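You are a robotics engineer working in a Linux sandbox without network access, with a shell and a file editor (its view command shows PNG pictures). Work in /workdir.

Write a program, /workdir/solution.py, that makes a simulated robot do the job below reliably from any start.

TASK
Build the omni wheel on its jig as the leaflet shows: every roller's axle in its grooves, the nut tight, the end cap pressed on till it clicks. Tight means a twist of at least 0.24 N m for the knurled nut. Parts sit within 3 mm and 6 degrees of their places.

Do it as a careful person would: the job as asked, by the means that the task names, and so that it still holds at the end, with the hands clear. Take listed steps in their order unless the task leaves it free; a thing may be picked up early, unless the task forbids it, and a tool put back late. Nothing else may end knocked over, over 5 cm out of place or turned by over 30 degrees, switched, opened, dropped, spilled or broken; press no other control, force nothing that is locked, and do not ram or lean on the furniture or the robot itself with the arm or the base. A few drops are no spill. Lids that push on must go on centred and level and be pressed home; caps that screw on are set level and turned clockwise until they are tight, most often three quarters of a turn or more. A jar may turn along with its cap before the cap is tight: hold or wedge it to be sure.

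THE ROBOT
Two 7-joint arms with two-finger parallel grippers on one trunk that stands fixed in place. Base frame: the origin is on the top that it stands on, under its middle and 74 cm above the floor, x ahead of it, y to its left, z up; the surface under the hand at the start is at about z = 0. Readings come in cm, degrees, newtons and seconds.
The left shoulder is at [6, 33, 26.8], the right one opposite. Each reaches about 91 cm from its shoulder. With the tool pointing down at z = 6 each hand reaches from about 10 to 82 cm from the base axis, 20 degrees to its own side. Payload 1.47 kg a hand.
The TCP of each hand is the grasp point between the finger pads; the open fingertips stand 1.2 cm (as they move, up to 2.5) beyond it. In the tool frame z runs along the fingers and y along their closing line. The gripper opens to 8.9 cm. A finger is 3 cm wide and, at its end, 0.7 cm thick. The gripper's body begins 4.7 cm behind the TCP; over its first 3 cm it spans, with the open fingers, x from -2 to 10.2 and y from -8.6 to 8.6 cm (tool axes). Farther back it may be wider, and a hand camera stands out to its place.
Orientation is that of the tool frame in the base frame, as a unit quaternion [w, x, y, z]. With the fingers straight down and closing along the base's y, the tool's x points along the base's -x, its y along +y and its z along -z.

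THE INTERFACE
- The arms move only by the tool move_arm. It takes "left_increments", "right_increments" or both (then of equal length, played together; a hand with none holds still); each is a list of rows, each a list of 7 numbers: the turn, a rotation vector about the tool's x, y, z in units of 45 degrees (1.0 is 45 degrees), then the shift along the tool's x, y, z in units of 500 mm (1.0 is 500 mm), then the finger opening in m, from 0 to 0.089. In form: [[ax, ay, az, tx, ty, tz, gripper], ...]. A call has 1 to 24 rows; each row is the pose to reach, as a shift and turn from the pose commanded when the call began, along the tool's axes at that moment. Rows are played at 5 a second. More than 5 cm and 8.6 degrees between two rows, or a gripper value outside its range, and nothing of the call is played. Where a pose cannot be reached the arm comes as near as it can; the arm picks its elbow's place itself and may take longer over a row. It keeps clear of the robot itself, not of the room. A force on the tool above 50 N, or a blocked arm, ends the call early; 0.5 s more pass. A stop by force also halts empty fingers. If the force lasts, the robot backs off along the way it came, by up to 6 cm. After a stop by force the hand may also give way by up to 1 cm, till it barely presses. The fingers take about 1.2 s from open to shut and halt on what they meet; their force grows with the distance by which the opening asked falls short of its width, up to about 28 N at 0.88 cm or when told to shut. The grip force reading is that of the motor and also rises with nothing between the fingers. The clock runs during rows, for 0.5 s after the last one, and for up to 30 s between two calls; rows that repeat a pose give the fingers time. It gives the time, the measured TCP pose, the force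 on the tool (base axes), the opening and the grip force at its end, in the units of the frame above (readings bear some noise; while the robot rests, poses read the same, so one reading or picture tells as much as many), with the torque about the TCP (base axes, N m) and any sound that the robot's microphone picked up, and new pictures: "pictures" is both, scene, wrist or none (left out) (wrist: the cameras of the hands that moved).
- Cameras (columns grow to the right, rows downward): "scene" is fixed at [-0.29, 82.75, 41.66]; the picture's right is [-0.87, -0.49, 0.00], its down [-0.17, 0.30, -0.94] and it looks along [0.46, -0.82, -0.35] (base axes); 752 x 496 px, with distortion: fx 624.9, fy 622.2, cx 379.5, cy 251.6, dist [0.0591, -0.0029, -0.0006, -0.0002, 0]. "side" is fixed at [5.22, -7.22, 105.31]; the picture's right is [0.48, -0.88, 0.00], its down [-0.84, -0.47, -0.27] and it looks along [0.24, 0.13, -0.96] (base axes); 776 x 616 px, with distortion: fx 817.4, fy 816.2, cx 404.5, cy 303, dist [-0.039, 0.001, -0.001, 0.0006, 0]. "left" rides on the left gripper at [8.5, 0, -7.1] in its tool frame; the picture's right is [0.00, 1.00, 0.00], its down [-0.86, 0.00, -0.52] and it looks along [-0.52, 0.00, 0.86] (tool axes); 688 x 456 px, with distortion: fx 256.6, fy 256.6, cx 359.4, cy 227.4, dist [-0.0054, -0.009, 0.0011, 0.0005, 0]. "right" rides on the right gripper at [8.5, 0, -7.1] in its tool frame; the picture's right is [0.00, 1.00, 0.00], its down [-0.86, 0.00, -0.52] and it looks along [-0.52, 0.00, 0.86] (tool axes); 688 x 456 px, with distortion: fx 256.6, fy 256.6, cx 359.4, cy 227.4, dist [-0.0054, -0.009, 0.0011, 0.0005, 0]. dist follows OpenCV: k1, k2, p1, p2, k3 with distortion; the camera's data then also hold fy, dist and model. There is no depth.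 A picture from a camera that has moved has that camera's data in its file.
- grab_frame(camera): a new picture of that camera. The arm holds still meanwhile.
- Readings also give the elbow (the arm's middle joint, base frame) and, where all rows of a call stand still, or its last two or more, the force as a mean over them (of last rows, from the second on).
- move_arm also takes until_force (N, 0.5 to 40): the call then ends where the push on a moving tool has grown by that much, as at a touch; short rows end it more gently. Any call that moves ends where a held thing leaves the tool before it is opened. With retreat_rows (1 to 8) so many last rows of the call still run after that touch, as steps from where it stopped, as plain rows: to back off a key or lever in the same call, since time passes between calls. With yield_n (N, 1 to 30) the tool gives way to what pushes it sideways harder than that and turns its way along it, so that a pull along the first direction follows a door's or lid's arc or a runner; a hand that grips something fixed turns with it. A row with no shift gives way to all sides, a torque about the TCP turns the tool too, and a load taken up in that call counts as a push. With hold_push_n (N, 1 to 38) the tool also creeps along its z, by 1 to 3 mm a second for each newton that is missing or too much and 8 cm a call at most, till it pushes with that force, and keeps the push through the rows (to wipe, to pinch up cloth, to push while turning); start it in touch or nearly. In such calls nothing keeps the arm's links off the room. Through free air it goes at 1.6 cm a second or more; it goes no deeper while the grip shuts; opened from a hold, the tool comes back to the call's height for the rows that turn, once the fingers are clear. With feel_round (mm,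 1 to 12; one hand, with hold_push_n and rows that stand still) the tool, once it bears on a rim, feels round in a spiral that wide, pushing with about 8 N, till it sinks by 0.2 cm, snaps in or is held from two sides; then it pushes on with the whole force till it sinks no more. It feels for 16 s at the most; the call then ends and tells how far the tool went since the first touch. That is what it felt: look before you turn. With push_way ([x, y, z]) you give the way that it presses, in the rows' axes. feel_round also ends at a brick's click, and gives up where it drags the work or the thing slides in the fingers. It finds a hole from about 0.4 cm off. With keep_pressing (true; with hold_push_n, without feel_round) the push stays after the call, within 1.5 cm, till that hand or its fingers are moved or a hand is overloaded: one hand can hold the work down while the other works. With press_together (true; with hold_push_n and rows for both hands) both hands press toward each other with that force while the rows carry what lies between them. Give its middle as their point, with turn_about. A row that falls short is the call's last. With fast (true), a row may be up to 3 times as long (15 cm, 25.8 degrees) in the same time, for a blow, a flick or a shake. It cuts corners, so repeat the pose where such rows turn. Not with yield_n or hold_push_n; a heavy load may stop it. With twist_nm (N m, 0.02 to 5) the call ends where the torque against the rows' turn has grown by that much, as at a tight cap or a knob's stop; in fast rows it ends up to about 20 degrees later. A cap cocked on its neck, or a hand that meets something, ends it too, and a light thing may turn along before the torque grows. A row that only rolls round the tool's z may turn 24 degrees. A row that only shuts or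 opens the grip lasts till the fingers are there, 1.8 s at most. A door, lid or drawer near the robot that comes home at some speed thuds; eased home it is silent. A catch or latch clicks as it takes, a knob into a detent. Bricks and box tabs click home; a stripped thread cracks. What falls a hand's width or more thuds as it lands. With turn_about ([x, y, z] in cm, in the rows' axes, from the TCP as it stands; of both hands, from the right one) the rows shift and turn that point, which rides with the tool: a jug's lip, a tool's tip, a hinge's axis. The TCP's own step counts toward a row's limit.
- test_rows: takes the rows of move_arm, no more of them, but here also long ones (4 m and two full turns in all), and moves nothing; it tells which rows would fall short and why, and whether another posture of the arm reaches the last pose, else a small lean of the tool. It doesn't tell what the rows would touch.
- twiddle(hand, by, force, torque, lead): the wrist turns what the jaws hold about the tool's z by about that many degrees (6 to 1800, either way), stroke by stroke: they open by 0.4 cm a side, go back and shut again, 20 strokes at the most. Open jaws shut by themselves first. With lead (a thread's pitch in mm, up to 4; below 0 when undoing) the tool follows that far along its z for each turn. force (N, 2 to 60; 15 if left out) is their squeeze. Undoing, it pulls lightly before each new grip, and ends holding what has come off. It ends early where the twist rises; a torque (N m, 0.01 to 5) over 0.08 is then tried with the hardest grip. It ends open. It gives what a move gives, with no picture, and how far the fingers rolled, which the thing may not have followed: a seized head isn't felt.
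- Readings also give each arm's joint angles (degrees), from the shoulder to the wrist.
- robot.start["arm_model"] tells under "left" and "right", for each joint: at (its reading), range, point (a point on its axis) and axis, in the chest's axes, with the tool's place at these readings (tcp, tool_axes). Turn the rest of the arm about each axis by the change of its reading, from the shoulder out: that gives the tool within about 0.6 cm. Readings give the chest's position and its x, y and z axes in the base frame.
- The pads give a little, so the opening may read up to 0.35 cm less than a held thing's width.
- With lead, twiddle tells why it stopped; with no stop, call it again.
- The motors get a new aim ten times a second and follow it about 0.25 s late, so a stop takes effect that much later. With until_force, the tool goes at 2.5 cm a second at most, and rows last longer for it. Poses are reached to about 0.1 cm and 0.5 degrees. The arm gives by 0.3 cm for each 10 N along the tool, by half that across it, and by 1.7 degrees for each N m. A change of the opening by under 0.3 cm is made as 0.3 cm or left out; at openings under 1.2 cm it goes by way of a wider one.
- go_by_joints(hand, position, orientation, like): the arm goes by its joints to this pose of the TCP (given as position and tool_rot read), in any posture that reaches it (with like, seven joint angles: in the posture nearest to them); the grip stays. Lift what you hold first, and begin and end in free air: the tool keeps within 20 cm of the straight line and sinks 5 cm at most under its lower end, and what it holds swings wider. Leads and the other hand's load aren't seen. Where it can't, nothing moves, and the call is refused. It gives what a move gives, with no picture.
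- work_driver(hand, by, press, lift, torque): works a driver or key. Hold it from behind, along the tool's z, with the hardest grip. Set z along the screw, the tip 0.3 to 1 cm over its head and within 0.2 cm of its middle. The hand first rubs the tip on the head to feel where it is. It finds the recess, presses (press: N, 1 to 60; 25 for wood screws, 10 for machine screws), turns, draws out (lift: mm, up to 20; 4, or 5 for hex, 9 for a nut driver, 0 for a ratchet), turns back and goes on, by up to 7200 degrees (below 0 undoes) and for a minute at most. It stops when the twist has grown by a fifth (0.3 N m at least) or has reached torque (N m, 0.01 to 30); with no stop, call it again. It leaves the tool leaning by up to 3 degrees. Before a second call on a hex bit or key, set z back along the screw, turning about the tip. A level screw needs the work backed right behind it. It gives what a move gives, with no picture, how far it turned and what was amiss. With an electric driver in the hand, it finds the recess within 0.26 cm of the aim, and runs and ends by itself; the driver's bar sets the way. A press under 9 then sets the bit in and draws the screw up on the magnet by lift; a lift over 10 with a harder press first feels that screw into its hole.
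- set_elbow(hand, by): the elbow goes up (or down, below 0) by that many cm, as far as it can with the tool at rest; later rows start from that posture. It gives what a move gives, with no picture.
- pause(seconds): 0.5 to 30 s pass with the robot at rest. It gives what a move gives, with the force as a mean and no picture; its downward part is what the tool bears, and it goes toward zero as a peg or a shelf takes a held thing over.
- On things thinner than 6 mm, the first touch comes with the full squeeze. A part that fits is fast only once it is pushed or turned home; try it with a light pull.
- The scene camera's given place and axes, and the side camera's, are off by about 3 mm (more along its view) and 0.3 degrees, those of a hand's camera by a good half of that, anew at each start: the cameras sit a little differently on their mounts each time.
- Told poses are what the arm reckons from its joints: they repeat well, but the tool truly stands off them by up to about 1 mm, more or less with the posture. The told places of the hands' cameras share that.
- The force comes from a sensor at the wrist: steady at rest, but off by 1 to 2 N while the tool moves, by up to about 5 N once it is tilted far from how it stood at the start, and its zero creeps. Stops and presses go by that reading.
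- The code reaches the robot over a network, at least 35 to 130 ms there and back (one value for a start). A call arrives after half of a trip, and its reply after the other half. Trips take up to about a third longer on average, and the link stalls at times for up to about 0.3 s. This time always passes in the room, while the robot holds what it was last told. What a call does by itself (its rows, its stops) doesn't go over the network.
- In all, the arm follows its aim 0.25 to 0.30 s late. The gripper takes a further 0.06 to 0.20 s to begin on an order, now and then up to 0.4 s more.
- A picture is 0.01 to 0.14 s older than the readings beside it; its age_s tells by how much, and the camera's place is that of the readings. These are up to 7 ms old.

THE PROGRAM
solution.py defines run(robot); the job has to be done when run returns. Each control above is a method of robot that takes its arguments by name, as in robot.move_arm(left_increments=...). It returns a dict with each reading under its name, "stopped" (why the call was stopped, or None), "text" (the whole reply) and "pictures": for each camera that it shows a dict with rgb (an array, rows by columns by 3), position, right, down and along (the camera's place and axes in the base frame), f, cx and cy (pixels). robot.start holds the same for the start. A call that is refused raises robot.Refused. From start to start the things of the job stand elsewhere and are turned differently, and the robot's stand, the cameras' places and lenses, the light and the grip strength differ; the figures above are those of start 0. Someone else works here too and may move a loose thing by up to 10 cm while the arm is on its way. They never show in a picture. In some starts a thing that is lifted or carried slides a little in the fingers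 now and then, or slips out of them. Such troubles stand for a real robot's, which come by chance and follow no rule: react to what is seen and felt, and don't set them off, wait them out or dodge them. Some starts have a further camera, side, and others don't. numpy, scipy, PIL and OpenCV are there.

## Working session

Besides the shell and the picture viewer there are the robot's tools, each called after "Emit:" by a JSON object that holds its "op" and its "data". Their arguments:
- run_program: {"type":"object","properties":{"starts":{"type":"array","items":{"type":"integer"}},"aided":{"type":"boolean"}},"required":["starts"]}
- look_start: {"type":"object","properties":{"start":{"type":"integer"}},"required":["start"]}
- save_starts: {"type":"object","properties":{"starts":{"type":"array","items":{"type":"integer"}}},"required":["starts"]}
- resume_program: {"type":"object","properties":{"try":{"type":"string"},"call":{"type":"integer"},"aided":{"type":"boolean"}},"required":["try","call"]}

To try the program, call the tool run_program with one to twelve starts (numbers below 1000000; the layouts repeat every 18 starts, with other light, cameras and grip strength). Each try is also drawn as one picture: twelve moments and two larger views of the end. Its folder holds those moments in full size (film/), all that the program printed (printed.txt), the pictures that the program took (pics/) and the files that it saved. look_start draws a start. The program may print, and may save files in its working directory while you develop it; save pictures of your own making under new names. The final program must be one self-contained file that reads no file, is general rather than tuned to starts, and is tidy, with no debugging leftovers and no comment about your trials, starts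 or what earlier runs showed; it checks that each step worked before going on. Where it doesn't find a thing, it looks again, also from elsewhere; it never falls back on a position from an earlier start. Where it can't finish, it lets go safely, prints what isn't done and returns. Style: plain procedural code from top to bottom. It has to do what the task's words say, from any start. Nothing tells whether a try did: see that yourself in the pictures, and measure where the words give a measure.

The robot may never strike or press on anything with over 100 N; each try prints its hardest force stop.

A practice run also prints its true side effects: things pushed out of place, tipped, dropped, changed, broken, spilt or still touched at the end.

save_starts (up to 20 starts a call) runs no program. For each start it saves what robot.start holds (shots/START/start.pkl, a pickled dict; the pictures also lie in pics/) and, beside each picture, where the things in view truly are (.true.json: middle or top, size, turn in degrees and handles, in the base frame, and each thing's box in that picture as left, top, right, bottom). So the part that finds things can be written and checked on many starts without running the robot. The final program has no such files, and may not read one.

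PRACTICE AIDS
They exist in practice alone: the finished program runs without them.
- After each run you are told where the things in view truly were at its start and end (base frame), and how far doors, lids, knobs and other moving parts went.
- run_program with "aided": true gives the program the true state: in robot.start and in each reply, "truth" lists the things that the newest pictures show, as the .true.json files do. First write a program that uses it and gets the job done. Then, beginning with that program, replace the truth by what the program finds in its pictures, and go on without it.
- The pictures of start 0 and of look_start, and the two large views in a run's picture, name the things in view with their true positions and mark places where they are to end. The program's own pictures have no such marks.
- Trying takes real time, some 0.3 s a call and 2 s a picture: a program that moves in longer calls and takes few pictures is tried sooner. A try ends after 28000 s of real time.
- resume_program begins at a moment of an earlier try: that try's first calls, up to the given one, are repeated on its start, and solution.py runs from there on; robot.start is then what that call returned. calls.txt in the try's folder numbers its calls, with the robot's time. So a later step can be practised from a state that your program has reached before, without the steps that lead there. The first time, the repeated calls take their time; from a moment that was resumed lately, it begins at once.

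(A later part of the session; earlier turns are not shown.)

Emit:
{"op": "run_program", "data": {"starts": [224,225,226,227,228,229,230,231,232,233,234,235], "aided": true}}

```text
start 224: the program ran to its end; ended at 1022 s after 527 calls; force stops 0; side effects: none; picture: runs/044_start224/film.png
truly, at the start (base frame, cm): drive hub middle [38.4, -0.5, 4.5], turned -89.0 degrees; inner spider middle [19.5, -25.0, 0.8], turned -45.0 degrees; middle spider middle [35.3, -24.2, 1.5], turned -88.0 degrees; outer spider middle [20.0, -44.1, 0.5], turned 20.0 degrees; clamp washer middle [38.7, 9.0, 1.2], turned -81.0 degrees; roller middle [21.9, 0.0, 1.4], turned 102.0 degrees; roller middle [8.2, 9.5, 1.4], turned -26.0 degrees; roller middle [9.4, -5.4, 1.4], turned 152.0 degrees; roller middle [7.0, -10.7, 1.4], turned -113.0 degrees; roller middle [30.6, 17.6, 2.0], turned -89.0 degrees; roller middle [38.2, -14.4, 1.4], turned 102.0 degrees; roller middle [30.1, 2.9, 1.9], turned -9.0 degrees; roller middle [10.4, -0.5, 1.4], turned -36.0 degrees; knurled nut middle [33.6, -6.9, 0.7], turned 21.0 degrees; end cap middle [39.9, -9.3, 0.8], turned -138.0 degrees; washer rest middle [38.7, 9.0, 0.9], turned -81.0 degrees
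truly, at the end (base frame, cm): drive hub middle [24.0, -9.5, 7.3], turned -95.0 degrees; inner spider middle [24.0, -9.5, 4.2], turned -5.0 degrees; middle spider middle [24.0, -9.5, 6.5], turned -95.0 degrees; outer spider middle [24.0, -9.5, 8.5], turned 85.0 degrees; clamp washer middle [23.9, -9.6, 9.1], turned 97.0 degrees; roller middle [27.7, -6.4, 7.8], turned 40.0 degrees; roller middle [23.6, -14.3, 4.9], turned -95.0 degrees; roller middle [20.3, -12.6, 7.8], turned -140.0 degrees; roller middle [19.2, -9.0, 4.9], turned 175.0 degrees; roller middle [28.9, -9.9, 4.9], turned 175.0 degrees; roller middle [24.5, -4.7, 4.9], turned 85.0 degrees; roller middle [20.9, -5.7, 7.8], turned -50.0 degrees; roller middle [27.1, -13.3, 7.8], turned -50.0 degrees; knurled nut middle [24.0, -9.5, 10.2], turned 60.0 degrees; end cap middle [39.9, -9.3, 0.8], turned -138.0 degrees; roller holder middle [30.6, 10.2, 1.1], turned -89.0 degrees

start 225: the program ran to its end; ended at 968 s after 487 calls; force stops 0; side effects: none; picture: runs/044_start225/film.png
truly, at the start (base frame, cm): drive hub middle [43.8, 15.2, 4.5], turned -98.0 degrees; inner spider middle [22.8, -11.8, 0.8], turned -49.0 degrees; middle spider middle [40.5, -9.5, 1.5], turned -90.0 degrees; outer spider middle [33.9, -30.4, 0.5], turned -135.0 degrees; clamp washer middle [42.8, 28.8, 1.2], turned -102.0 degrees; roller middle [34.2, 8.1, 2.2], turned -9.0 degrees; roller middle [23.0, 28.8, 2.0], turned -84.0 degrees; roller middle [9.4, 16.3, 1.4], turned -137.0 degrees; roller middle [24.1, 19.7, 2.0], turned -84.0 degrees; roller middle [35.4, 36.5, 2.0], turned -91.0 degrees; roller middle [35.3, 31.9, 2.0], turned -91.0 degrees; roller middle [21.4, 11.5, 1.4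], turned -156.0 degrees; roller middle [35.8, 15.4, 1.4], turned 102.0 degrees; knurled nut middle [43.1, 6.0, 0.7], turned 16.0 degrees; end cap middle [21.7, 1.9, 0.8], turned -121.0 degrees; leaflet middle [58.0, 11.2, 13.3], turned -91.0 degrees
truly, at the end (base frame, cm): drive hub middle [29.0, 5.5, 7.3], turned -95.0 degrees; inner spider middle [29.0, 5.5, 4.2], turned -95.0 degrees; middle spider middle [29.0, 5.5, 6.5], turned -95.0 degrees; outer spider middle [29.0, 5.5, 8.5], turned -95.0 degrees; clamp washer middle [29.1, 5.4, 9.1], turned -117.0 degrees; roller middle [29.5, 10.3, 4.9], turned -95.0 degrees; roller middle [26.0, 9.3, 7.8], turned -50.0 degrees; roller middle [28.5, 0.7, 4.9], turned -95.0 degrees; roller middle [24.2, 6.0, 4.9], turned -5.0 degrees; roller middle [32.1, 1.7, 7.8], turned -50.0 degrees; roller middle [25.3, 2.4, 7.8], turned -140.0 degrees; roller middle [33.8, 5.0, 4.9], turned 175.0 degrees; roller middle [32.8, 8.6, 7.8], turned 40.0 degrees; knurled nut middle [29.0, 5.5, 10.3], turned 171.0 degrees; end cap middle [17.9, 6.7, 0.8], turned -133.0 degrees; roller holder middle [23.3, 26.5, 1.1], turned -84.0 degrees

start 226: the program ran to its end; ended at 960 s after 467 calls; force stops 0; side effects: none; picture: runs/044_start226/film.png
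truly, at the start (base frame, cm): drive hub middle [9.1, 11.0, 4.5], turned 2.0 degrees; inner spider middle [16.3, -8.3, 0.8], turned -73.0 degrees; middle spider middle [38.3, -6.1, 1.5], turned -109.0 degrees; outer spider middle [28.7, -29.2, 0.5], turned -147.0 degrees; clamp washer middle [44.2, 27.1, 1.2], turned -90.0 degrees; roller middle [23.2, 30.2, 2.0], turned -89.0 degrees; roller middle [17.3, 3.5, 1.4], turned -78.0 degrees; roller middle [42.8, 9.6, 1.4], turned -102.0 degrees; roller middle [23.4, 16.4, 2.0], turned -89.0 degrees; roller middle [29.3, 10.0, 2.2], turned -105.0 degrees; roller middle [34.5, 28.1, 2.0], turned -86.0 degrees; roller middle [34.9, 23.5, 2.0], turned -86.0 degrees; roller middle [35.2, 18.9, 2.0], turned -86.0 degrees; knurled nut middle [14.1, 17.8, 0.7], turned 16.0 degrees; end cap middle [36.4, 11.8, 0.8], turned 70.0 degrees; washer rest middle [44.2, 27.1, 0.9], turned -90.0 degrees
truly, at the end (base frame, cm): drive hub middle [29.0, 5.5, 7.3], turned -4.0 degrees; inner spider middle [29.0, 5.5, 4.2], turned -5.0 degrees; middle spider middle [29.0, 5.5, 6.5], turned -95.0 degrees; outer spider middle [29.0, 5.5, 8.4], turned -5.0 degrees; clamp washer middle [29.0, 5.5, 9.1], turned -6.0 degrees; roller middle [32.8, 8.6, 7.8], turned -140.0 degrees; roller middle [29.4, 10.3, 4.9], turned 85.0 degrees; roller middle [33.9, 5.0, 4.9], turned 175.0 degrees; roller middle [24.2, 5.9, 4.9], turned -5.0 degrees; roller middle [28.6, 0.6, 4.9], turned 85.0 degrees; roller middle [32.1, 1.7, 7.8], turned -50.0 degrees; roller middle [25.3, 2.4, 7.8], turned -140.0 degrees; roller middle [25.9, 9.1, 7.8], turned -50.0 degrees; knurled nut middle [29.0, 5.5, 10.0], turned -49.0 degrees; end cap middle [36.4, 11.8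, 0.8], turned 70.0 degrees; roller holder middle [23.3, 23.3, 1.1], turned -89.0 degrees

start 227: the program ran to its end; ended at 933 s after 480 calls; force stops 0; side effects: none; picture: runs/044_start227/film.png
truly, at the start (base frame, cm): drive hub middle [43.7, 15.7, 4.5], turned -79.0 degrees; inner spider middle [14.2, -3.7, 0.8], turned -156.0 degrees; middle spider middle [38.8, -10.1, 1.5], turned -77.0 degrees; outer spider middle [23.1, -26.2, 0.5], turned 169.0 degrees; clamp washer middle [43.6, 23.5, 1.2], turned -100.0 degrees; roller middle [18.5, 7.9, 1.4], turned 95.0 degrees; roller middle [24.5, 24.4, 1.9], turned 127.0 degrees; roller middle [21.7, 13.5, 1.4], turned -113.0 degrees; roller middle [43.0, 7.0, 1.4], turned -4.0 degrees; roller middle [34.1, 34.6, 2.0], turned -94.0 degrees; roller middle [33.1, 24.1, 1.9], turned -147.0 degrees; roller middle [26.7, -4.1, 1.4], turned 164.0 degrees; roller middle [5.5, 13.6, 1.4], turned 0.0 degrees; knurled nut middle [41.8, 33.8, 0.7], turned -116.0 degrees; end cap middle [32.6, 15.0, 0.8], turned -143.0 degrees; leaflet middle [58.4, 5.5, 13.3], turned -90.0 degrees
truly, at the end (base frame, cm): drive hub middle [29.0, 5.5, 7.3], turned -95.0 degrees; inner spider middle [29.0, 5.5, 4.2], turned -95.0 degrees; middle spider middle [29.0, 5.5, 6.5], turned -5.0 degrees; outer spider middle [29.0, 5.5, 8.5], turned 175.0 degrees; clamp washer middle [29.0, 5.5, 9.1], turned 9.0 degrees; roller middle [24.2, 5.9, 4.9], turned 175.0 degrees; roller middle [32.2, 1.7, 7.8], turned 130.0 degrees; roller middle [28.7, 0.6, 4.9], turned 85.0 degrees; roller middle [33.9, 5.1, 4.9], turned -5.0 degrees; roller middle [25.3, 2.3, 7.8], turned -141.0 degrees; roller middle [32.8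, 8.6, 7.8], turned -140.0 degrees; roller middle [29.5, 10.3, 4.9], turned -95.0 degrees; roller middle [25.9, 9.2, 7.8], turned 130.0 degrees; knurled nut middle [29.0, 5.5, 10.2], turned -127.0 degrees; end cap middle [32.6, 15.0, 0.8], turned -143.0 degrees; roller holder middle [24.5, 26.0, 1.1], turned -90.0 degrees

start 228: the program ran to its end; ended at 1078 s after 548 calls; force stops 0; side effects: none; picture: runs/044_start228/film.png
truly, at the start (base frame, cm): drive hub middle [40.7, 8.3, 4.5], turned -174.0 degrees; inner spider middle [20.0, -20.6, 0.8], turned -17.0 degrees; middle spider middle [40.3, -9.8, 1.5], turned -91.0 degrees; outer spider middle [44.0, -31.6, 0.5], turned 163.0 degrees; clamp washer middle [44.3, 28.6, 1.2], turned -77.0 degrees; roller middle [24.5, 32.9, 2.0], turned -90.0 degrees; roller middle [24.5, 28.3, 2.0], turned -90.0 degrees; roller middle [9.6, 2.7, 1.4], turned 101.0 degrees; roller middle [23.4, 16.2, 1.7], turned 177.0 degrees; roller middle [33.5, 33.6, 2.0], turned -94.0 degrees; roller middle [31.6, 13.2, 1.4], turned -44.0 degrees; roller middle [19.9, 7.9, 1.4], turned 4.0 degrees; roller middle [26.3, -5.0, 1.4], turned 10.0 degrees; knurled nut middle [12.5, 10.6, 0.7], turned -125.0 degrees; end cap middle [40.1, 0.4, 0.8], turned 145.0 degrees; washer rest middle [44.3, 28.6, 0.9], turned -77.0 degrees
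truly, at the end (base frame, cm): drive hub middle [29.0, 5.5, 7.3], turned 176.0 degrees; inner spider middle [29.0, 5.5, 4.2], turned 85.0 degrees; middle spider middle [29.0, 5.5, 6.5], turned -95.0 degrees; outer spider middle [29.0, 5.5, 8.5], turned -96.0 degrees; clamp washer middle [28.9, 5.5, 9.1], turned 24.0 degrees; roller middle [25.9, 9.2, 7.8], turned -50.0 degrees; roller middle [29.5, 10.3, 4.9], turned -94.0 degrees; roller middle [32.1, 1.7, 7.8], turned 130.0 degrees; roller middle [32.8, 8.5, 7.8], turned -140.0 degrees; roller middle [25.3, 2.4, 7.8], turned -140.0 degrees; roller middle [28.6, 0.7, 4.9], turned 85.0 degrees; roller middle [33.9, 5.1, 4.9], turned -5.0 degrees; roller middle [24.2, 5.9, 4.9], turned 175.0 degrees; knurled nut middle [29.0, 5.5, 10.3], turned 52.0 degrees; end cap middle [40.1, 0.4, 0.8], turned 145.0 degrees; roller holder middle [24.5, 26.0, 1.1], turned -90.0 degrees

start 229: the program ran to its end; ended at 996 s after 481 calls; force stops 0; side effects: none; picture: runs/044_start229/film.png
truly, at the start (base frame, cm): drive hub middle [36.6, -0.7, 4.5], turned -62.0 degrees; inner spider middle [5.9, -16.6, 0.8], turned 46.0 degrees; middle spider middle [34.2, -14.2, 1.5], turned -91.0 degrees; outer spider middle [43.4, -31.9, 0.5], turned -126.0 degrees; clamp washer middle [39.1, 17.1, 1.2], turned -74.0 degrees; roller middle [21.0, 26.7, 2.0], turned -88.0 degrees; roller middle [21.2, 22.1, 2.0], turned -88.0 degrees; roller middle [12.2, 7.2, 1.4], turned -101.0 degrees; roller middle [21.5, 12.9, 2.0], turned -88.0 degrees; roller middle [30.9, 28.7, 2.0], turned -93.0 degrees; roller middle [9.0, 18.9, 1.4], turned 137.0 degrees; roller middle [16.0, 2.1, 1.4], turned 91.0 degrees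; roller middle [19.2, -12.1, 1.4], turned -87.0 degrees; knurled nut middle [40.2, 29.9, 0.7], turned -126.0 degrees; end cap middle [9.3, -2.9, 0.8], turned -63.0 degrees; leaflet middle [53.4, 0.5, 13.3], turned -90.0 degrees
truly, at the end (base frame, cm): drive hub middle [24.0, 0.5, 7.3], turned -5.0 degrees; inner spider middle [24.0, 0.5, 4.2], turned 85.0 degrees; middle spider middle [24.0, 0.5, 6.5], turned -95.0 degrees; outer spider middle [24.0, 0.5, 8.5], turned -95.0 degrees; clamp washer middle [24.0, 0.4, 9.1], turned -131.0 degrees; roller middle [21.0, 4.3, 7.8], turned -50.0 degrees; roller middle [27.8, 3.6, 7.8], turned -140.0 degrees; roller middle [23.5, -4.4, 4.9], turned -95.0 degrees; roller middle [24.4, 5.3, 4.9], turned -95.0 degrees; roller middle [20.3, -2.6, 7.8], turned -140.0 degrees; roller middle [27.1, -3.3, 7.8], turned 130.0 degrees; roller middle [28.8, 0.0, 4.9], turned 175.0 degrees; roller middle [19.2, 0.9, 4.9], turned -5.0 degrees; knurled nut middle [24.0, 0.5, 10.3], turned 67.0 degrees; end cap middle [9.3, -2.9, 0.8], turned -63.0 degrees; roller holder middle [21.3, 19.8, 1.1], turned -88.0 degrees

start 230: the program ran to its end; ended at 1044 s after 519 calls; force stops 0; side effects: none; picture: runs/044_start230/film.png
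truly, at the start (base frame, cm): drive hub middle [44.6, 9.2, 4.5], turned -99.0 degrees; inner spider middle [15.1, -9.8, 0.8], turned -54.0 degrees; middle spider middle [39.8, -12.9, 1.5], turned -90.0 degrees; outer spider middle [22.5, -34.6, 0.5], turned -39.0 degrees; clamp washer middle [44.3, 26.2, 1.2], turned -107.0 degrees; roller middle [24.4, 37.3, 2.0], turned -96.0 degrees; roller middle [24.0, 32.7, 2.0], turned -96.0 degrees; roller middle [38.6, 9.4, 1.4], turned -7.0 degrees; roller middle [23.1, 23.6, 2.0], turned -96.0 degrees; roller middle [20.7, 10.8, 1.4], turned 31.0 degrees; roller middle [13.7, 18.9, 1.4], turned -103.0 degrees; roller middle [36.0, 19.2, 1.9], turned 14.0 degrees; roller middle [13.9, 8.0, 1.4], turned 49.0 degrees; knurled nut middle [43.7, 36.9, 0.7], turned -71.0 degrees; end cap middle [42.0, -1.3, 0.8], turned 70.0 degrees; roller holder middle [34.5, 27.2, 1.1], turned -80.0 degrees
truly, at the end (base frame, cm): drive hub middle [29.0, 5.5, 7.3], turned -95.0 degrees; inner spider middle [29.0, 5.5, 4.2], turned -6.0 degrees; middle spider middle [29.0, 5.5, 6.5], turned -95.0 degrees; outer spider middle [29.0, 5.5, 8.5], turned -95.0 degrees; clamp washer middle [29.1, 5.4, 9.1], turned -120.0 degrees; roller middle [25.3, 2.4, 7.8], turned -141.0 degrees; roller middle [25.9, 9.3, 7.8], turned -50.0 degrees; roller middle [32.8, 8.6, 7.8], turned -140.0 degrees; roller middle [28.6, 0.7, 4.9], turned -96.0 degrees; roller middle [29.5, 10.3, 4.9], turned -96.0 degrees; roller middle [33.9, 5.0, 4.9], turned 174.0 degrees; roller middle [32.2, 1.8, 7.8], turned 130.0 degrees; roller middle [24.2, 6.0, 4.9], turned 174.0 degrees; knurled nut middle [29.0, 5.5, 10.2], turned 47.0 degrees; end cap middle [42.0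, -1.3, 0.8], turned 70.0 degrees; roller holder middle [34.5, 27.2, 1.1], turned -80.0 degrees

start 231: the program ran to its end; ended at 1015 s after 496 calls; force stops 0; side effects: none; picture: runs/044_start231/film.png
truly, at the start (base frame, cm): drive hub middle [38.4, 13.5, 4.5], turned -82.0 degrees; inner spider middle [18.0, -17.2, 0.8], turned -76.0 degrees; middle spider middle [34.2, -14.0, 1.5], turned -92.0 degrees; outer spider middle [22.9, -37.0, 0.5], turned -141.0 degrees; clamp washer middle [38.3, 20.9, 1.2], turned -95.0 degrees; roller middle [4.9, 13.6, 1.4], turned 8.0 degrees; roller middle [19.5, 23.3, 2.0], turned -90.0 degrees; roller middle [18.8, 2.2, 2.2], turned 162.0 degrees; roller middle [11.4, -6.2, 1.4], turned -131.0 degrees; roller middle [27.7, 27.7, 2.0], turned -82.0 degrees; roller middle [28.4, 23.2, 2.0], turned -82.0 degrees; roller middle [29.0, 18.6, 2.0], turned -82.0 degrees; roller middle [29.3, 9.8, 1.4], turned 20.0 degrees; knurled nut middle [39.9, 31.2, 0.7], turned -94.0 degrees; end cap middle [36.2, -0.9, 0.8], turned -38.0 degrees; leaflet middle [53.2, -1.2, 13.3], turned -89.0 degrees
truly, at the end (base frame, cm): drive hub middle [24.0, 0.5, 7.3], turned -95.0 degrees; inner spider middle [24.0, 0.5, 4.2], turned -96.0 degrees; middle spider middle [24.0, 0.5, 6.5], turned -96.0 degrees; outer spider middle [24.0, 0.5, 8.5], turned -96.0 degrees; clamp washer middle [24.0, 0.5, 9.1], turned 85.0 degrees; roller middle [21.0, 4.3, 7.8], turned 129.0 degrees; roller middle [20.3, -2.6, 7.8], turned -141.0 degrees; roller middle [24.6, 5.3, 4.9], turned 84.0 degrees; roller middle [28.9, 0.0, 4.9], turned -6.0 degrees; roller middle [27.1, -3.3, 7.8], turned -51.0 degrees; roller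 middle [27.8, 3.5, 7.8], turned -141.0 degrees; roller middle [23.5, -4.3, 4.9], turned -96.0 degrees; roller middle [19.2, 1.0, 4.9], turned 174.0 degrees; knurled nut middle [24.0, 0.5, 10.2], turned -47.0 degrees; end cap middle [40.6, 2.5, 0.8], turned -37.0 degrees; roller holder middle [28.7, 20.9, 1.1], turned -82.0 degrees

start 232: the program ran to its end; ended at 1021 s after 518 calls; force stops 0; side effects: none; picture: runs/044_start232/film.png
truly, at the start (base frame, cm): drive hub middle [37.0, 12.9, 4.5], turned -85.0 degrees; inner spider middle [19.7, -15.9, 0.8], turned -66.0 degrees; middle spider middle [35.5, -14.5, 1.5], turned -90.0 degrees; outer spider middle [22.3, -35.9, 0.5], turned -163.0 degrees; clamp washer middle [37.0, 21.6, 1.2], turned -113.0 degrees; roller middle [2.9, 14.6, 1.4], turned -24.0 degrees; roller middle [20.6, 24.2, 2.0], turned -86.0 degrees; roller middle [20.9, 19.6, 2.0], turned -86.0 degrees; roller middle [28.8, -3.6, 2.2], turned 134.0 degrees; roller middle [38.6, 0.4, 1.4], turned 166.0 degrees; roller middle [21.4, 4.0, 2.2], turned 155.0 degrees; roller middle [12.2, 12.5, 1.4], turned 163.0 degrees; roller middle [28.5, 7.8, 1.5], turned 166.0 degrees; knurled nut middle [44.1, 29.6, 0.7], turned -100.0 degrees; end cap middle [40.2, 7.2, 0.8], turned -40.0 degrees; washer rest middle [37.0, 21.6, 0.9], turned -113.0 degrees
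truly, at the end (base frame, cm): drive hub middle [24.0, 0.5, 7.3], turned -95.0 degrees; inner spider middle [24.0, 0.5, 4.2], turned -95.0 degrees; middle spider middle [24.0, 0.5, 6.5], turned -96.0 degrees; outer spider middle [24.0, 0.5, 8.5], turned -96.0 degrees; clamp washer middle [24.0, 0.4, 9.1], turned 106.0 degrees; roller middle [27.0, -3.3, 7.8], turned 129.0 degrees; roller middle [21.0, 4.3, 7.8], turned -51.0 degrees; roller middle [27.7, 3.5, 7.8], turned -141.0 degrees; roller middle [28.8, 0.0, 4.9], turned -5.0 degrees; roller middle [24.5, 5.3, 4.9], turned -96.0 degrees; roller middle [20.2, -2.5, 7.8], turned -141.0 degrees; roller middle [19.2, 1.0, 4.9], turned 174.0 degrees; roller middle [23.5, -4.4, 4.9], turned -96.0 degrees; knurled nut middle [24.0, 0.5, 10.2], turned -128.0 degrees; end cap middle [40.2, 7.2, 0.8], turned -40.0 degrees; roller holder middle [29.5, 21.0, 1.1], turned -90.0 degrees

start 233: the program ran to its end; ended at 999 s after 510 calls; force stops 0; side effects: none; picture: runs/044_start233/film.png
truly, at the start (base frame, cm): drive hub middle [41.0, 14.9, 4.5], turned 30.0 degrees; inner spider middle [19.9, -12.2, 0.8], turned 127.0 degrees; middle spider middle [40.0, -16.3, 1.5], turned -176.0 degrees; outer spider middle [39.2, -35.9, 0.5], turned -116.0 degrees; clamp washer middle [43.9, 30.1, 1.2], turned -94.0 degrees; roller middle [26.5, 32.8, 2.0], turned -91.0 degrees; roller middle [14.1, 24.7, 1.4], turned 178.0 degrees; roller middle [13.7, 0.6, 1.4], turned 9.0 degrees; roller middle [30.6, 10.4, 2.2], turned -8.0 degrees; roller middle [35.4, 36.4, 2.0], turned -87.0 degrees; roller middle [35.7, 31.8, 2.0], turned -87.0 degrees; roller middle [24.2, 5.0, 2.2], turned 19.0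 degrees; roller middle [35.5, 24.9, 1.9], turned 8.0 degrees; knurled nut middle [31.1, -5.5, 0.7], turned 171.0 degrees; end cap middle [17.3, 6.8, 0.8], turned -25.0 degrees; leaflet middle [58.4, 5.5, 13.3], turned -90.0 degrees
truly, at the end (base frame, cm): drive hub middle [29.0, 5.5, 7.3], turned -5.0 degrees; inner spider middle [29.0, 5.5, 4.2], turned 175.0 degrees; middle spider middle [29.0, 5.5, 6.5], turned -96.0 degrees; outer spider middle [29.0, 5.5, 8.5], turned -6.0 degrees; clamp washer middle [29.1, 5.5, 9.1], turned -110.0 degrees; roller middle [25.9, 9.3, 7.8], turned -51.0 degrees; roller middle [32.0, 1.7, 7.8], turned 129.0 degrees; roller middle [28.6, 0.6, 4.9], turned -96.0 degrees; roller middle [29.5, 10.3, 4.9], turned 85.0 degrees; roller middle [25.3, 2.4, 7.8], turned 39.0 degrees; roller middle [33.9, 5.1, 4.9], turned -5.0 degrees; roller middle [24.2, 6.0, 4.9], turned -5.0 degrees; roller middle [32.7, 8.6, 7.8], turned 40.0 degrees; knurled nut middle [29.0, 5.5, 10.2], turned -21.0 degrees; end cap middle [17.3, 6.8, 0.8], turned -25.0 degrees; roller holder middle [26.4, 25.9, 1.1], turned -91.0 degrees

start 234: the program ran to its end; ended at 945 s after 503 calls; force stops 0; side effects: none; picture: runs/044_start234/film.png
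truly, at the start (base frame, cm): drive hub middle [40.3, 11.0, 4.5], turned -108.0 degrees; inner spider middle [15.8, -6.8, 0.8], turned -14.0 degrees; middle spider middle [40.5, -10.9, 1.5], turned -90.0 degrees; outer spider middle [32.1, -28.8, 0.5], turned -17.0 degrees; clamp washer middle [43.6, 19.7, 1.2], turned -107.0 degrees; roller middle [24.8, 35.6, 2.0], turned -95.0 degrees; roller middle [22.8, 18.2, 1.5], turned 19.0 degrees; roller middle [5.7, 13.7, 1.4], turned 14.0 degrees; roller middle [45.3, 1.1, 1.4], turned 1.0 degrees; roller middle [31.8, 12.9, 1.4], turned 98.0 degrees; roller middle [35.5, 27.9, 2.0], turned -93.0 degrees; roller middle [35.2, 23.3, 2.0], turned -93.0 degrees; roller middle [20.7, 3.6, 1.4], turned 70.0 degrees; knurled nut middle [49.8, 32.0, 0.7], turned -73.0 degrees; end cap middle [31.4, -6.0, 0.8], turned -104.0 degrees; washer rest middle [43.6, 19.7, 0.9], turned -107.0 degrees
truly, at the end (base frame, cm): drive hub middle [29.0, 5.5, 7.3], turned -95.0 degrees; inner spider middle [29.0, 5.5, 4.2], turned -5.0 degrees; middle spider middle [29.0, 5.5, 6.5], turned -94.0 degrees; outer spider middle [29.0, 5.5, 8.5], turned 86.0 degrees; clamp washer middle [29.0, 5.4, 9.1], turned -167.0 degrees; roller middle [32.2, 1.8, 7.8], turned -49.0 degrees; roller middle [29.5, 10.3, 4.9], turned 85.0 degrees; roller middle [25.4, 2.3, 7.8], turned 41.0 degrees; roller middle [28.6, 0.6, 4.9], turned 85.0 degrees; roller middle [32.8, 8.6, 7.8], turned -140.0 degrees; roller middle [25.8, 9.1, 7.8], turned 131.0 degrees; roller middle [33.9, 5.0, 4.9], turned -4.0 degrees; roller middle [24.2, 5.8, 4.9], turned 176.0 degrees; knurled nut middle [29.0, 5.5, 10.6], turned 78.0 degrees; end cap middle [31.4, -6.0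, 0.8], turned -104.0 degrees; washer rest middle [43.6, 19.7, 0.9], turned -107.0 degrees

start 235: the program ran to its end; ended at 1097 s after 626 calls; force stops 0; side effects: none; picture: runs/044_start235/film.png
truly, at the start (base frame, cm): drive hub middle [44.0, 10.7, 4.5], turned -87.0 degrees; inner spider middle [22.5, -14.8, 0.8], turned 34.0 degrees; middle spider middle [40.9, -14.2, 1.5], turned -91.0 degrees; outer spider middle [20.8, -31.8, 0.5], turned -178.0 degrees; clamp washer middle [45.1, 18.3, 1.2], turned -82.0 degrees; roller middle [25.3, 29.6, 2.0], turned -90.0 degrees; roller middle [25.3, 25.0, 2.0], turned -90.0 degrees; roller middle [16.4, 0.9, 1.4], turned -71.0 degrees; roller middle [25.1, 12.3, 1.5], turned 38.0 degrees; roller middle [34.7, 29.7, 2.0], turned -89.0 degrees; roller middle [36.0, 8.1, 1.4], turned 147.0 degrees; roller middle [8.8, 8.6, 1.4], turned 12.0 degrees; roller middle [24.7, 3.3, 2.2], turned 96.0 degrees; knurled nut middle [42.7, 30.3, 0.7], turned -119.0 degrees; end cap middle [39.5, -2.3, 0.8], turned 50.0 degrees; leaflet middle [58.4, 0.5, 13.3], turned -90.0 degrees
truly, at the end (base frame, cm): drive hub middle [29.0, 0.5, 7.3], turned -88.0 degrees; inner spider middle [29.0, 0.5, 4.2], turned 92.0 degrees; middle spider middle [29.0, 0.5, 6.5], turned -88.0 degrees; outer spider middle [29.0, 0.5, 8.5], turned 92.0 degrees; clamp washer middle [29.0, 0.5, 9.1], turned -67.0 degrees; roller middle [25.7, -3.1, 7.8], turned -133.0 degrees; roller middle [25.5, 3.8, 7.8], turned -42.0 degrees; roller middle [29.2, -4.4, 4.9], turned -88.0 degrees; roller middle [33.9, 0.7, 4.9], turned -178.0 degrees; roller middle [32.6, -2.8, 7.8], turned -43.0 degrees; roller middle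 [28.9, 5.3, 4.9], turned 92.0 degrees; roller middle [32.4, 4.1, 7.8], turned 47.0 degrees; roller middle [24.2, 0.3, 4.9], turned 2.0 degrees; knurled nut middle [29.0, 0.5, 11.0], turned -163.0 degrees; end cap middle [39.5, -2.3, 0.8], turned 50.0 degrees; roller holder middle [25.3, 22.7, 1.1], turned -90.0 degrees
The washer has slipped out of the fingers; looking for it.
The washer has slipped out of the fingers; looking for it.
```

```bash
cd /workdir; for d in runs/044_*; do echo $d; tail -1 $d/log.txt | cut -c1-160; done; python3 dev/ev.py '044_*' | cut -c1-200 | head -120
```

```text
runs/044_start224
[518 t1022 r1581]   twiddled 900 None F [-0.2, 0.0, 0.2] M [-0.01, -0.03, 0.01] w 4.83
runs/044_start225
[487 t968 r1590]   twiddled 900 None F [-0.2, -0.3, 0.0] M [0.04, -0.01, -0.02] w 5.05
runs/044_start226
[467 t960 r1535]   twiddled 900 the twist at the wrist rose to the torque asked for F [-0.8, -0.3, -0.4] M [0.03, -0.13, 0.0] w 5.02
runs/044_start227
[480 t933 r1504]   twiddled 900 None F [-0.2, 0.2, 0.1] M [-0.03, -0.03, 0.01] w 4.76
runs/044_start228
[548 t1078 r1595]   twiddled 900 None F [-0.4, -0.2, -0.6] M [0.02, -0.07, 0.03] w 5.06
runs/044_start229
[481 t996 r1523]   twiddled 900 None F [-0.1, 0.0, 0.3] M [0.01, -0.02, -0.02] w 5.00
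runs/044_start230
[519 t1044 r1568]   twiddled 900 None F [-0.3, 1.3, -0.1] M [-0.19, -0.05, -0.01] w 5.04
runs/044_start231
[496 t1015 r1653]   twiddled 900 None F [0.5, 0.1, 0.0] M [0.01, 0.08, 0.0] w 4.67
runs/044_start232
[518 t1021 r1542]   twiddled 900 None F [-0.1, -0.2, -0.2] M [0.01, -0.02, 0.01] w 4.89
runs/044_start233
[510 t999 r1544]   twiddled 900 None F [-0.6, 0.6, 0.5] M [-0.1, -0.07, 0.01] w 4.83
runs/044_start234
[503 t945 r1526]   twiddled 900 None F [-0.6, 1.1, 0.2] M [-0.16, -0.09, 0.0] w 4.79
runs/044_start235
[623 t1093 r1498]   thread at 1.04 True F [-0.6, 0.8, 0.8] M [-0.09, -0.08, -0.01] w 3.41
== 044_start224
111 NOTE plan anew [0.07 -0.02 -0.07 -2.07 9.3 -0.76] 0.81
308 NOTE plan anew [-0.12 0.08 -0.04 -9.78 1.38 0.61] 0.2
369 REFUSED go_by_joints it found no way there; nothing moved
374 travel: detour left [72.3 0.7 10.6 119.1 3.1 76.1 142.9]
391 placed [0.04 0. 0.06 0. 5.96 -0.44] merit 0.70 | true-est [-0.02 -0.14 -0.05] dyaw -0.6 tilt 53
399 NOTE plan anew [0.05 0.07 -0.05 -6.48 4.79 0.97] 0.92
   repeats: {'REFUSEDgo_by_jointsitf': 9}
== 044_start225
75 pick (21.64 1.77 -0.00 y-0.0 t0.0) -> (21.90 1.89 -0.00 y-0.1 t0.0) merit 0.00 | true-est [-4. 4.81 0.] dyaw -42.9 tilt 0
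75 LOST cap (21.90 1.89 -0.00 y-0.1 t0.0)
360 move_arm stopped=None | right hand out of reach, approached as far as the arm can: row 4 (row 4: the arm is stretched; short by 1.0 cm and 0.0 degrees)
361 move_arm stopped=None | right hand out of reach, approached as far as the arm can: row 1 (row 1: the arm is stretched; short by 1.0 cm and 0.0 degrees)
447 grip [0.34 0.01 0.04 -0.03 -0.93 -0.] merit 0.92 0 | true-est [-0.08 -0.07 0.16] dyaw -22.6 tilt 0
455 feel to -0.08 F [-2.8, -2.1, 6.9] M [-0.01, 0.03, -0.09] w 3.46
   repeats: {}
== 044_start226
188 NOTE plan anew [0.11 0.01 -0.19 1.16 4.47 -1.17] -0.1
454 grip [0.02 -0.02 -0.01 0.08 0.07 -5.49] merit 0.65 0 | true-est [0.08 -0.09 0.02] dyaw 29.8 tilt 0
   repeats: {}
== 044_start227
74 wiggle to 1.27 F [-4.1, 0.5, 3.5] M [0.06, 0.26, 0.02] w 2.21
77 feel to 0.07 F [-0.2, 0.2, 0.3] M [0.01, 0.05, 0.02] w 2.21
468 grip [-0.01 0.02 -0. -0.05 -0.16 5.4] merit 0.62 0 | true-est [-0.04 -0.02 -0.07] dyaw -30.3 tilt 0
   repeats: {}
== 044_start228
97 NOTE not reached [0.4 -0.41 0.82 0.2 -0.21 0.15] F [-0.6, -0.2, 0.7] M [0.0, -0.09, -0.03] w 3.55
146 travel: detour left [46.8 -17. 4.1 138.6 -0.3 61.2 -39.6]
   repeats: {'travel:detourleft[]': 4}
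== 044_start229
0 park: no way right 1 [82.9 -22.6 -51. 122.9 -18.3 72.6 -140.3]
98 travel: detour left [39.1 -48.5 -27.1 133.9 -19.9 91.1 -159.9]
   repeats: {'travel:detourleft[]': 4}
== 044_start230
423 travel: detour left [38.9 -48.5 -27. 134.1 -19.9 91. -160.3]
   repeats: {'travel:detourleft[]': 2}
== 044_start231
489 feel to -0.39 F [-5.9, -4.9, 10.0] M [-0.2, 0.34, 0.01] w 3.16
   repeats: {}
== 044_start232
0 park: no way right 1 [61.1 -22.8 -22.4 119.2 -8.5 82.2 -138.5]
   repeats: {}
== 044_start233
114 wiggle to 0.16 F [-3.9, 2.0, 4.0] M [0.06, 0.24, -0.05] w 2.19
184 pick (43.00 1.00 1.39 y0.0 t0.0) -> (42.93 1.03 1.43 y0.9 t1.4) merit 0.00 | true-est [-4.43 -5.03 -0.03] dyaw -19.9 tilt 157
184 LOST roller (42.93 1.03 1.43 y0.9 t1.4)
360 move_arm stopped=None | left hand out of reach, approached as far as the arm can: row 3 (row 3: the arm would meet the robot's body; short by 1.4 cm and 0.0 degrees)
376 grip [0.01 0.01 -0.02 -0.09 -0.37 -1.37] merit 0.45 0 | true-est [0.07 -0.01 0.01] dyaw -0.4 tilt 9
   repeats: {}
== 044_start234
0 park: no way right 1 [63.2 -23.8 -24.7 123.3 -9.9 78.7 -137.6]
182 pick (26.00 -9.00 1.39 y180.0 t0.0) -> (25.58 -8.62 1.97 y-177.9 t42.0) merit -0.01 | true-est [-7.18 1.12 -0.57] dyaw -6.1 tilt 172
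182 LOST roller (25.58 -8.62 1.97 y-177.9 t42.0)
472 feel to 0.04 F [1.8, 7.8, 7.5] M [0.2, -0.05, 0.04] w 3.53
   repeats: {}
== 044_start235
452 move_arm stopped=stopped in row 1 (left hand): the held thing left the tool; the commanded pose is now the measured one
452 LOST washer (45.12 18.29 6.35 y-90.1 t179.9)
467 NOTE bad grip
478 NOTE plan anew [-0.11 0.13 0.23 8.66 -43.69 -11.17] -1.09
502 NOTE plan anew [0.13 0.06 0.1 -6.54 -33.15 16.02] -1.11
525 pick (44.56 18.17 1.00 y0.0 t0.0) -> (44.80 18.16 1.28 y-7.2 t34.1) merit 0.41 | true-est [-0.09 0.04 0.05] dyaw 19.2 tilt 45
525 NOTE plan anew [0.24 -0.01 0.28 2.55 -33.99 -5.6] -0.23
538 set down [0.04 -0.03 0.47 0.1 0.11 0.11] F [-0.9, -1.0, 1.6] M [0.07, -0.17, -0.12] w 3.81
552 NOTE posture go_by_joints right [29.8 -19.4 3.5 141.2 1.3 58.1 149.8] gap 10.6 asked [55. -10. 0. 133. 0. 57. 128.]
552 go_by_joints stopped=stopped (right hand): the held thing left the tool; the commanded pose is now the measured one | heard: thud | stopped (right hand): the held thing left the tool; th
557 LOST washer (36.02 -13.04 20.01 y-117.3 t179.9)
573 move_arm stopped=stopped in row 3 (right hand): the held thing left the tool; the commanded pose is now the measured one
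573 NOTE bad grip
   repeats: {}
```

```bash
cd /workdir && W=200 python3 dev/ev.py 044_start235 440 600 | cut -c1-220
```

```text
== 044_start235
443 wheel [0.02 0.01 -0.] top [0.03 0.01 -0.13] | true-est [0.03 -0. -0.03] dyaw -0.2 tilt 0
443 placed [0.01 -0. -0.01 0.11 0.04 -0.03] merit 0.84 | true-est [-0.01 0.06 0.07] dyaw -0.2 tilt 0
443 turn in seat left washer 0 cost 11 gap 0.17
443 turn in seat right washer 0 cost 14 gap 0.17
443 plan washer (45.08 18.22 1.00 y-0.0 t0.0) cost 7 left (([-0. , 0. , 2.1]), ([90., 0., 0.]), 5.4, '')
447 pick (45.08 18.22 1.00 y-0.0 t0.0) -> (45.09 18.28 1.00 y-0.0 t0.0) merit 0.89 | true-est [0.01 0.02 0.] dyaw 8.0 tilt 0
450 gripped F [0.1, 0.1, 0.5] M [-0.04, -0.01, 0.0] w 3.76 19.5 [0.07 0.02 -0.03 0. 0.16 -0.06]
452 move_arm stopped=stopped in row 1 (left hand): the held thing left the tool; the commanded pose is now the measured one
452 LOST washer (45.12 18.29 6.35 y-90.1 t179.9)
460 detect washer (44.90 18.22 1.00 y0.0 t0.0) score 1.49 merit 0.71
460 detect washer (45.01 18.24 1.32 y-0.8 t21.7) score 1.29 merit 0.80
460 detect washer (42.74 30.13 0.49 y-0.4 t24.1) score 0.95 merit 0.04
460 detect washer (42.49 30.21 1.00 y-0.0 t0.0) score 0.90 merit 0.25
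460 detect washer (25.50 4.73 1.00 y0.0 t0.0) score 0.66 merit 0.30
460 accept washer (44.90 18.22 1.00 y0.0 t0.0) 1.07
460 turn in seat left washer 0 cost 14 gap 0.17
460 turn in seat right washer 0 cost 14 gap 0.17
460 plan washer (44.90 18.22 1.00 y0.0 t0.0) cost 13 right (([-0. , -0. , 2.1]), ([-90., 0., 0.]), 5.4, '')
464 pick (44.90 18.22 1.00 y0.0 t0.0) -> (44.89 18.04 1.00 y-0.0 t0.0) merit 0.52 | true-est [0.01 0.26 0.3] dyaw 19.0 tilt 28
467 gripped F [0.6, 0.7, 0.0] M [-0.09, 0.08, 0.0] w 2.64 0.6 [0.07 0.01 0.02 0.08 0.08 0.16]
467 NOTE bad grip
470 turn in seat left washer 0 cost 14 gap 0.17
470 turn in seat right washer 0 cost 13 gap 0.17
470 plan washer (44.89 18.04 1.00 y-0.0 t0.0) cost 18 right (([-0. , 0. , 2.1]), ([-75., 0., 0.]), 5.4, '')
478 pick (44.89 18.04 1.00 y-0.0 t0.0) -> (44.78 18.17 1.23 y-18.0 t44.5) merit 0.76 | true-est [-0.04 0.05 0.12] dyaw 30.0 tilt 45
478 NOTE plan anew [-0.11 0.13 0.23 8.66 -43.69 -11.17] -1.09
478 turn in seat left washer 0 cost 14 gap 0.17
478 turn in seat right washer 0 cost 13 gap 0.17
478 plan washer (44.78 18.17 1.23 y-18.0 t44.5) cost 400 None None
478 drag washer (44.78 18.17 1.23 y-18.0 t44.5) [4. 0. 0.] gap 0.31
478 turn in seat left washer 0 cost 14 gap 0.17
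478 turn in seat right washer 0 cost 13 gap 0.17
478 plan washer (44.78 18.17 1.23 y-18.0 t44.5) cost 400 None None
478 drag washer (44.78 18.17 1.23 y-18.0 t44.5) [4. 0. 0.] gap 0.31
494 detect washer (44.62 18.17 1.14 y-0.2 t11.7) score 1.39 merit 0.59
494 detect washer (44.97 18.20 0.00 y-0.0 t0.0) score 1.20 merit 0.54
494 detect washer (42.47 30.20 1.00 y-0.0 t0.0) score 0.89 merit 0.23
494 detect washer (42.59 30.27 0.54 y0.1 t22.8) score 0.88 merit 0.04
494 detect washer (25.14 -3.86 1.00 y0.0 t0.0) score 0.60 merit 0.31
494 accept washer (44.62 18.17 1.14 y-0.2 t11.7) 0.82
494 turn in seat left washer 0 cost 14 gap 0.17
494 turn in seat right washer 0 cost 15 gap 0.17
494 plan washer (44.62 18.17 1.14 y-0.2 t11.7) cost 18 left (([0. , -0. , 2.1]), ([90., 0., 0.]), 5.4, '')
502 pick (44.62 18.17 1.14 y-0.2 t11.7) -> (44.74 18.23 1.24 y23.1 t44.2) merit 0.81 | true-est [-0.01 -0.02 0.11] dyaw -11.1 tilt 45
502 NOTE plan anew [0.13 0.06 0.1 -6.54 -33.15 16.02] -1.11
502 turn in seat left washer 0 cost 13 gap 0.17
502 turn in seat right washer 0 cost 14 gap 0.17
502 plan washer (44.74 18.23 1.24 y23.1 t44.2) cost 400 None None
502 drag washer (44.74 18.23 1.24 y23.1 t44.2) [4. 0. 0.] gap 0.33
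502 turn in seat left washer 0 cost 13 gap 0.17
502 turn in seat right washer 0 cost 14 gap 0.17
502 plan washer (44.74 18.23 1.24 y23.1 t44.2) cost 400 None None
502 drag washer (44.74 18.23 1.24 y23.1 t44.2) [4. 0. 0.] gap 0.33
502 turn in seat left washer 0 cost 13 gap 0.17
502 turn in seat right washer 0 cost 14 gap 0.17
502 plan washer (44.74 18.23 1.24 y23.1 t44.2) cost 400 None None
502 drag washer (44.74 18.23 1.24 y23.1 t44.2) [4. 0. 0.] gap 0.33
517 detect washer (44.56 18.17 1.00 y0.0 t0.0) score 1.40 merit 0.61
517 detect washer (44.95 18.23 0.00 y-0.0 t0.0) score 1.19 merit 0.53
517 detect washer (42.83 30.20 -0.00 y-0.0 t0.0) score 0.91 merit 0.03
517 detect washer (42.48 30.19 1.00 y-0.0 t0.0) score 0.90 merit 0.27
517 detect washer (25.20 -3.52 1.00 y0.0 t0.0) score 0.59 merit 0.28
517 accept washer (44.56 18.17 1.00 y0.0 t0.0) 0.85
517 turn in seat left washer 0 cost 14 gap 0.17
517 turn in seat right washer 0 cost 15 gap 0.17
517 plan washer (44.56 18.17 1.00 y0.0 t0.0) cost 21 left (([-0. , 0. , 2.1]), ([-90., 0., 0.]), 5.4, '')
525 pick (44.56 18.17 1.00 y0.0 t0.0) -> (44.80 18.16 1.28 y-7.2 t34.1) merit 0.41 | true-est [-0.09 0.04 0.05] dyaw 19.2 tilt 45
525 NOTE plan anew [0.24 -0.01 0.28 2.55 -33.99 -5.6] -0.23
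525 turn in seat left washer 0 cost 12 gap 0.17
525 turn in seat right washer 0 cost 14 gap 0.17
525 plan washer (44.80 18.16 1.28 y-7.2 t34.1) cost 100 left (([0.2, -0.1, 2.4]), ([150., -30., 0.]), 5.4, 'POOR')
529 pick (44.80 18.16 1.28 y-7.2 t34.1) -> (44.81 18.19 1.28 y2.9 t34.1) merit 0.48 | true-est [-0.1 0.03 0.05] dyaw 9.1 tilt 45
532 gripped F [-0.4, 0.2, 0.3] M [-0.06, -0.03, -0.01] w 3.81 20.9 [0.03 0.02 0. -0.06 0.08 -0.06]
532 low way [43. 10. 0.] None
532 low way [43. 5. 0.] None
532 low way [43. -8. 0.] None
532 low way [39. -10. 0.] None
532 low way [43. -13. 0.] None
532 low way [36. -13. 0.] 2.4
538 set down [0.04 -0.03 0.47 0.1 0.11 0.11] F [-0.9, -1.0, 1.6] M [0.07, -0.17, -0.12] w 3.81
541 turn in seat left washer 0 cost 15 gap 0.17
541 turn in seat right washer 0 cost 14 gap 0.17
541 plan washer (36.00 -13.00 0.00 y2.9 t0.0) cost 33 right (([0. , 0. , 2.5]), ([60., 0., 0.]), 5.4, '')
546 pick (36.00 -13.00 0.00 y2.9 t0.0) -> (36.02 -13.02 0.00 y2.9 t0.0) merit 0.96 | true-est [-0.02 0.02 -0.] dyaw 13.1 tilt 0
549 gripped F [0.9, 0.6, 0.2] M [-0.09, 0.14, -0.02] w 3.81 20.8 [0.03 0.03 0.03 0.06 -0.1 -0.26]
551 turn in seat right washer 0 cost 1 gap 0.61
552 NOTE posture go_by_joints right [29.8 -19.4 3.5 141.2 1.3 58.1 149.8] gap 10.6 asked [55. -10. 0. 133. 0. 57. 128.]
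552 go_by_joints stopped=stopped (right hand): the held thing left the tool; the commanded pose is now the measured one | heard: thud | stopped (right hand): the held thing left the tool; the commande
552 aim right [7.02 -13.53 0.01 -0.01 -0.06 -44.49]
552 go over: making room right 25 25
557 LOST washer (36.02 -13.04 20.01 y-117.3 t179.9)
567 detect washer (37.87 -14.09 -0.00 y-0.0 t0.0) score 1.68 merit 0.95
567 detect washer (37.87 -14.09 -0.01 y0.0 t1.6) score 1.54 merit 0.80
567 detect washer (42.63 29.93 1.00 y-0.0 t0.0) score 0.88 merit 0.16
567 detect washer (43.02 30.63 -0.00 y-0.0 t0.0) score 0.86 merit 0.01
567 detect washer (25.54 -3.76 1.00 y-0.0 t0.0) score 0.68 merit 0.26
567 accept washer (37.87 -14.09 -0.00 y-0.0 t0.0) 1.60
567 turn in seat left washer 0 cost 14 gap 0.17
567 turn in seat right washer 0 cost 13 gap 0.17
567 plan washer (37.87 -14.09 -0.00 y-0.0 t0.0) cost 31 right (([-0. , -0. , 2.5]), ([-0., 0., -0.]), 5.4, '')
570 pick (37.87 -14.09 -0.00 y-0.0 t0.0) -> (37.81 -14.05 -0.00 y-0.0 t0.0) merit 0.96 | true-est [-0.01 0.05 0.] dyaw 14.0 tilt 0
573 move_arm stopped=stopped in row 3 (right hand): the held thing left the tool; the commanded pose is now the measured one
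573 gripped F [0.4, 0.5, 0.6] M [-0.13, 0.12, -0.01] w 2.64 0.1 [0.17 0.07 0.34 0.34 -0.23 -0.11]
573 NOTE bad grip
576 turn in seat left washer 0 cost 14 gap 0.17
576 turn in seat right washer 0 cost 12 gap 0.17
576 plan washer (37.81 -14.05 -0.00 y-0.0 t0.0) cost 36 left (([0. , -0. , 2.5]), ([-30., 0., 0.]), 5.4, '')
579 aim left [0.05 0.11 0.14 0.08 -0.14 0.35]
581 pick (37.81 -14.05 -0.00 y-0.0 t0.0) -> (37.98 -13.55 -0.00 y-0.0 t0.0) merit 0.96 | true-est [0.02 0.05 0.] dyaw 20.0 tilt 0
584 gripped F [-0.5, -0.4, 0.8] M [0.01, -0.07, 0.0] w 3.76 20.3 [-0.01 -0.07 0.01 0.08 -0.14 -0.27]
586 turn in seat left washer 0 cost 1 gap 0.60
589 grip [-0.01 0.02 0.01 0.18 0. -0.] merit 0.90 0 | true-est [-0.02 0.04 0.01] dyaw 19.9 tilt 0
589 wheel [0.02 0.01 0.] top [0.02 0.01 0.02] | true-est [-0.04 0.04 0.06] dyaw -0.2 tilt 0
592 grip [-0.01 -0. 0.01 0.13 -0.1 0.] merit 0.93 0 | true-est [-0.03 0.09 -0.] dyaw 19.9 tilt 0
592 wheel [-0.01 -0.02 -0.] top [-0.01 -0.02 -0.05] | true-est [-0.02 0.07 0.06] dyaw -0.1 tilt 0
594 miss [0.01 -0.01 0.01 0.23 0.12 0.02]
595 lowered to 2.03 False F [-0.7, -0.1, 0.2] M [-0.01, -0.12, 0.0] w 3.76
596 lowered to 1.15 False F [-0.4, 0.1, 0.1] M [-0.03, -0.07, -0.01] w 3.76
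597 lowered to -0.09 False F [-0.6, 0.1, 0.2] M [-0.04, -0.1, -0.01] w 3.76
   repeats: {}
```

```bash
cd /workdir && grep -n "spot\|set down\|low way\|LOST\|accept" runs/044_start233/log.txt | cut -c1-200 | tail -22;  grep -n "spot\|set down\|low way\|LOST\|accept" runs/044_start234/log.txt | cut -c1-200 | tail -12
```

```text
80:[59 t145 r472]   spot [39.   -5.    1.39] cost 2
83:[64 t158 r484]   set down [ 0.03 -0.01 -0.01  0.34 -0.15  0.05] F [-0.1, 0.2, 0.3] M [0.01, -0.03, -0.01] w 2.75
88:[79 t180 r502]   spot [43.    1.    1.39] cost 3
91:[84 t193 r516]   set down [ 0.03 -0.04  0.02  0.11  0.33  0.15] F [-0.2, 0.0, 0.3] M [0.0, -0.01, 0.0] w 2.73
153:[184 t337 r654] LOST roller (42.93 1.03 1.43 y0.9 t1.4)
159:[184 t337 r655] accept roller (38.45 -4.05 1.42 y158.5 t-4.7) 1.06
268:[368 t642 r1072]   low way [40.   15.    1.39] None
269:[368 t642 r1072]   low way [17.   -3.    1.39] None
270:[368 t642 r1072]   low way [20.   -6.    1.39] None
271:[368 t642 r1073]   low way [43.   12.    1.39] None
272:[368 t642 r1073]   low way [24.   -8.    1.39] None
273:[368 t642 r1073]   low way [43.    7.    1.39] None
274:[368 t642 r1073]   low way [16.    1.    1.39] None
275:[368 t642 r1074]   low way [43.    2.    1.39] None
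276:[368 t642 r1074]   low way [ 25.   -12.     1.39] None
277:[368 t642 r1074]   low way [41.   -3.    1.39] None
278:[368 t642 r1075]   low way [38.   -6.    1.39] None
279:[368 t642 r1075]   low way [ 29.   -13.     1.39] None
280:[368 t642 r1076]   low way [ 37.   -10.     1.39] None
281:[368 t642 r1076]   low way [42.   -7.    1.39] None
298:[396 t690 r1137]   low way [40.   15.    1.39] 2.7
300:[400 t702 r1148]   set down [ 0.03 -0.05 -0.06  0.11 -0.11 -0.01] F [-0.4, -0.1, 0.3] M [0.01, -0.07, -0.01] w 5.91
44:[48 t99 r316] accept roller (22.87 18.17 1.26 y113.9 t13.4) 0.98
45:[48 t99 r316] accept roller (31.80 12.85 1.37 y7.6 t1.1) 0.97
50:[48 t99 r336] accept washer (43.65 19.68 1.00 y0.0 t0.0) 1.17
55:[48 t99 r368] accept nut (49.83 32.07 0.00 y-11.3 t0.0) 0.88
60:[48 t99 r381] accept cap (31.44 -6.01 0.00 y0.0 t0.0) 1.47
65:[48 t99 r428] accept hub (40.35 10.94 -0.00 y-14.8 t0.0) 0.79
81:[60 t144 r469]   spot [26.   -9.    1.39] cost 3
84:[65 t157 r480]   set down [ 0.01  0.04 -0.07 -0.11  0.12  0.14] F [-0.1, -0.4, 0.1] M [0.08, 0.0, 0.0] w 2.76
90:[81 t184 r501]   spot [ 30.   -15.     1.39] cost 2
93:[86 t197 r515]   set down [ 0.   -0.01 -0.05 -0.   -0.34  0.16] F [-0.3, 0.4, 0.2] M [-0.07, -0.05, 0.01] w 2.80
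152:[182 t341 r653] LOST roller (25.58 -8.62 1.97 y-177.9 t42.0)
170:[193 t369 r680] accept roller (18.47 -7.51 1.31 y86.8 t2.6) 1.03
```

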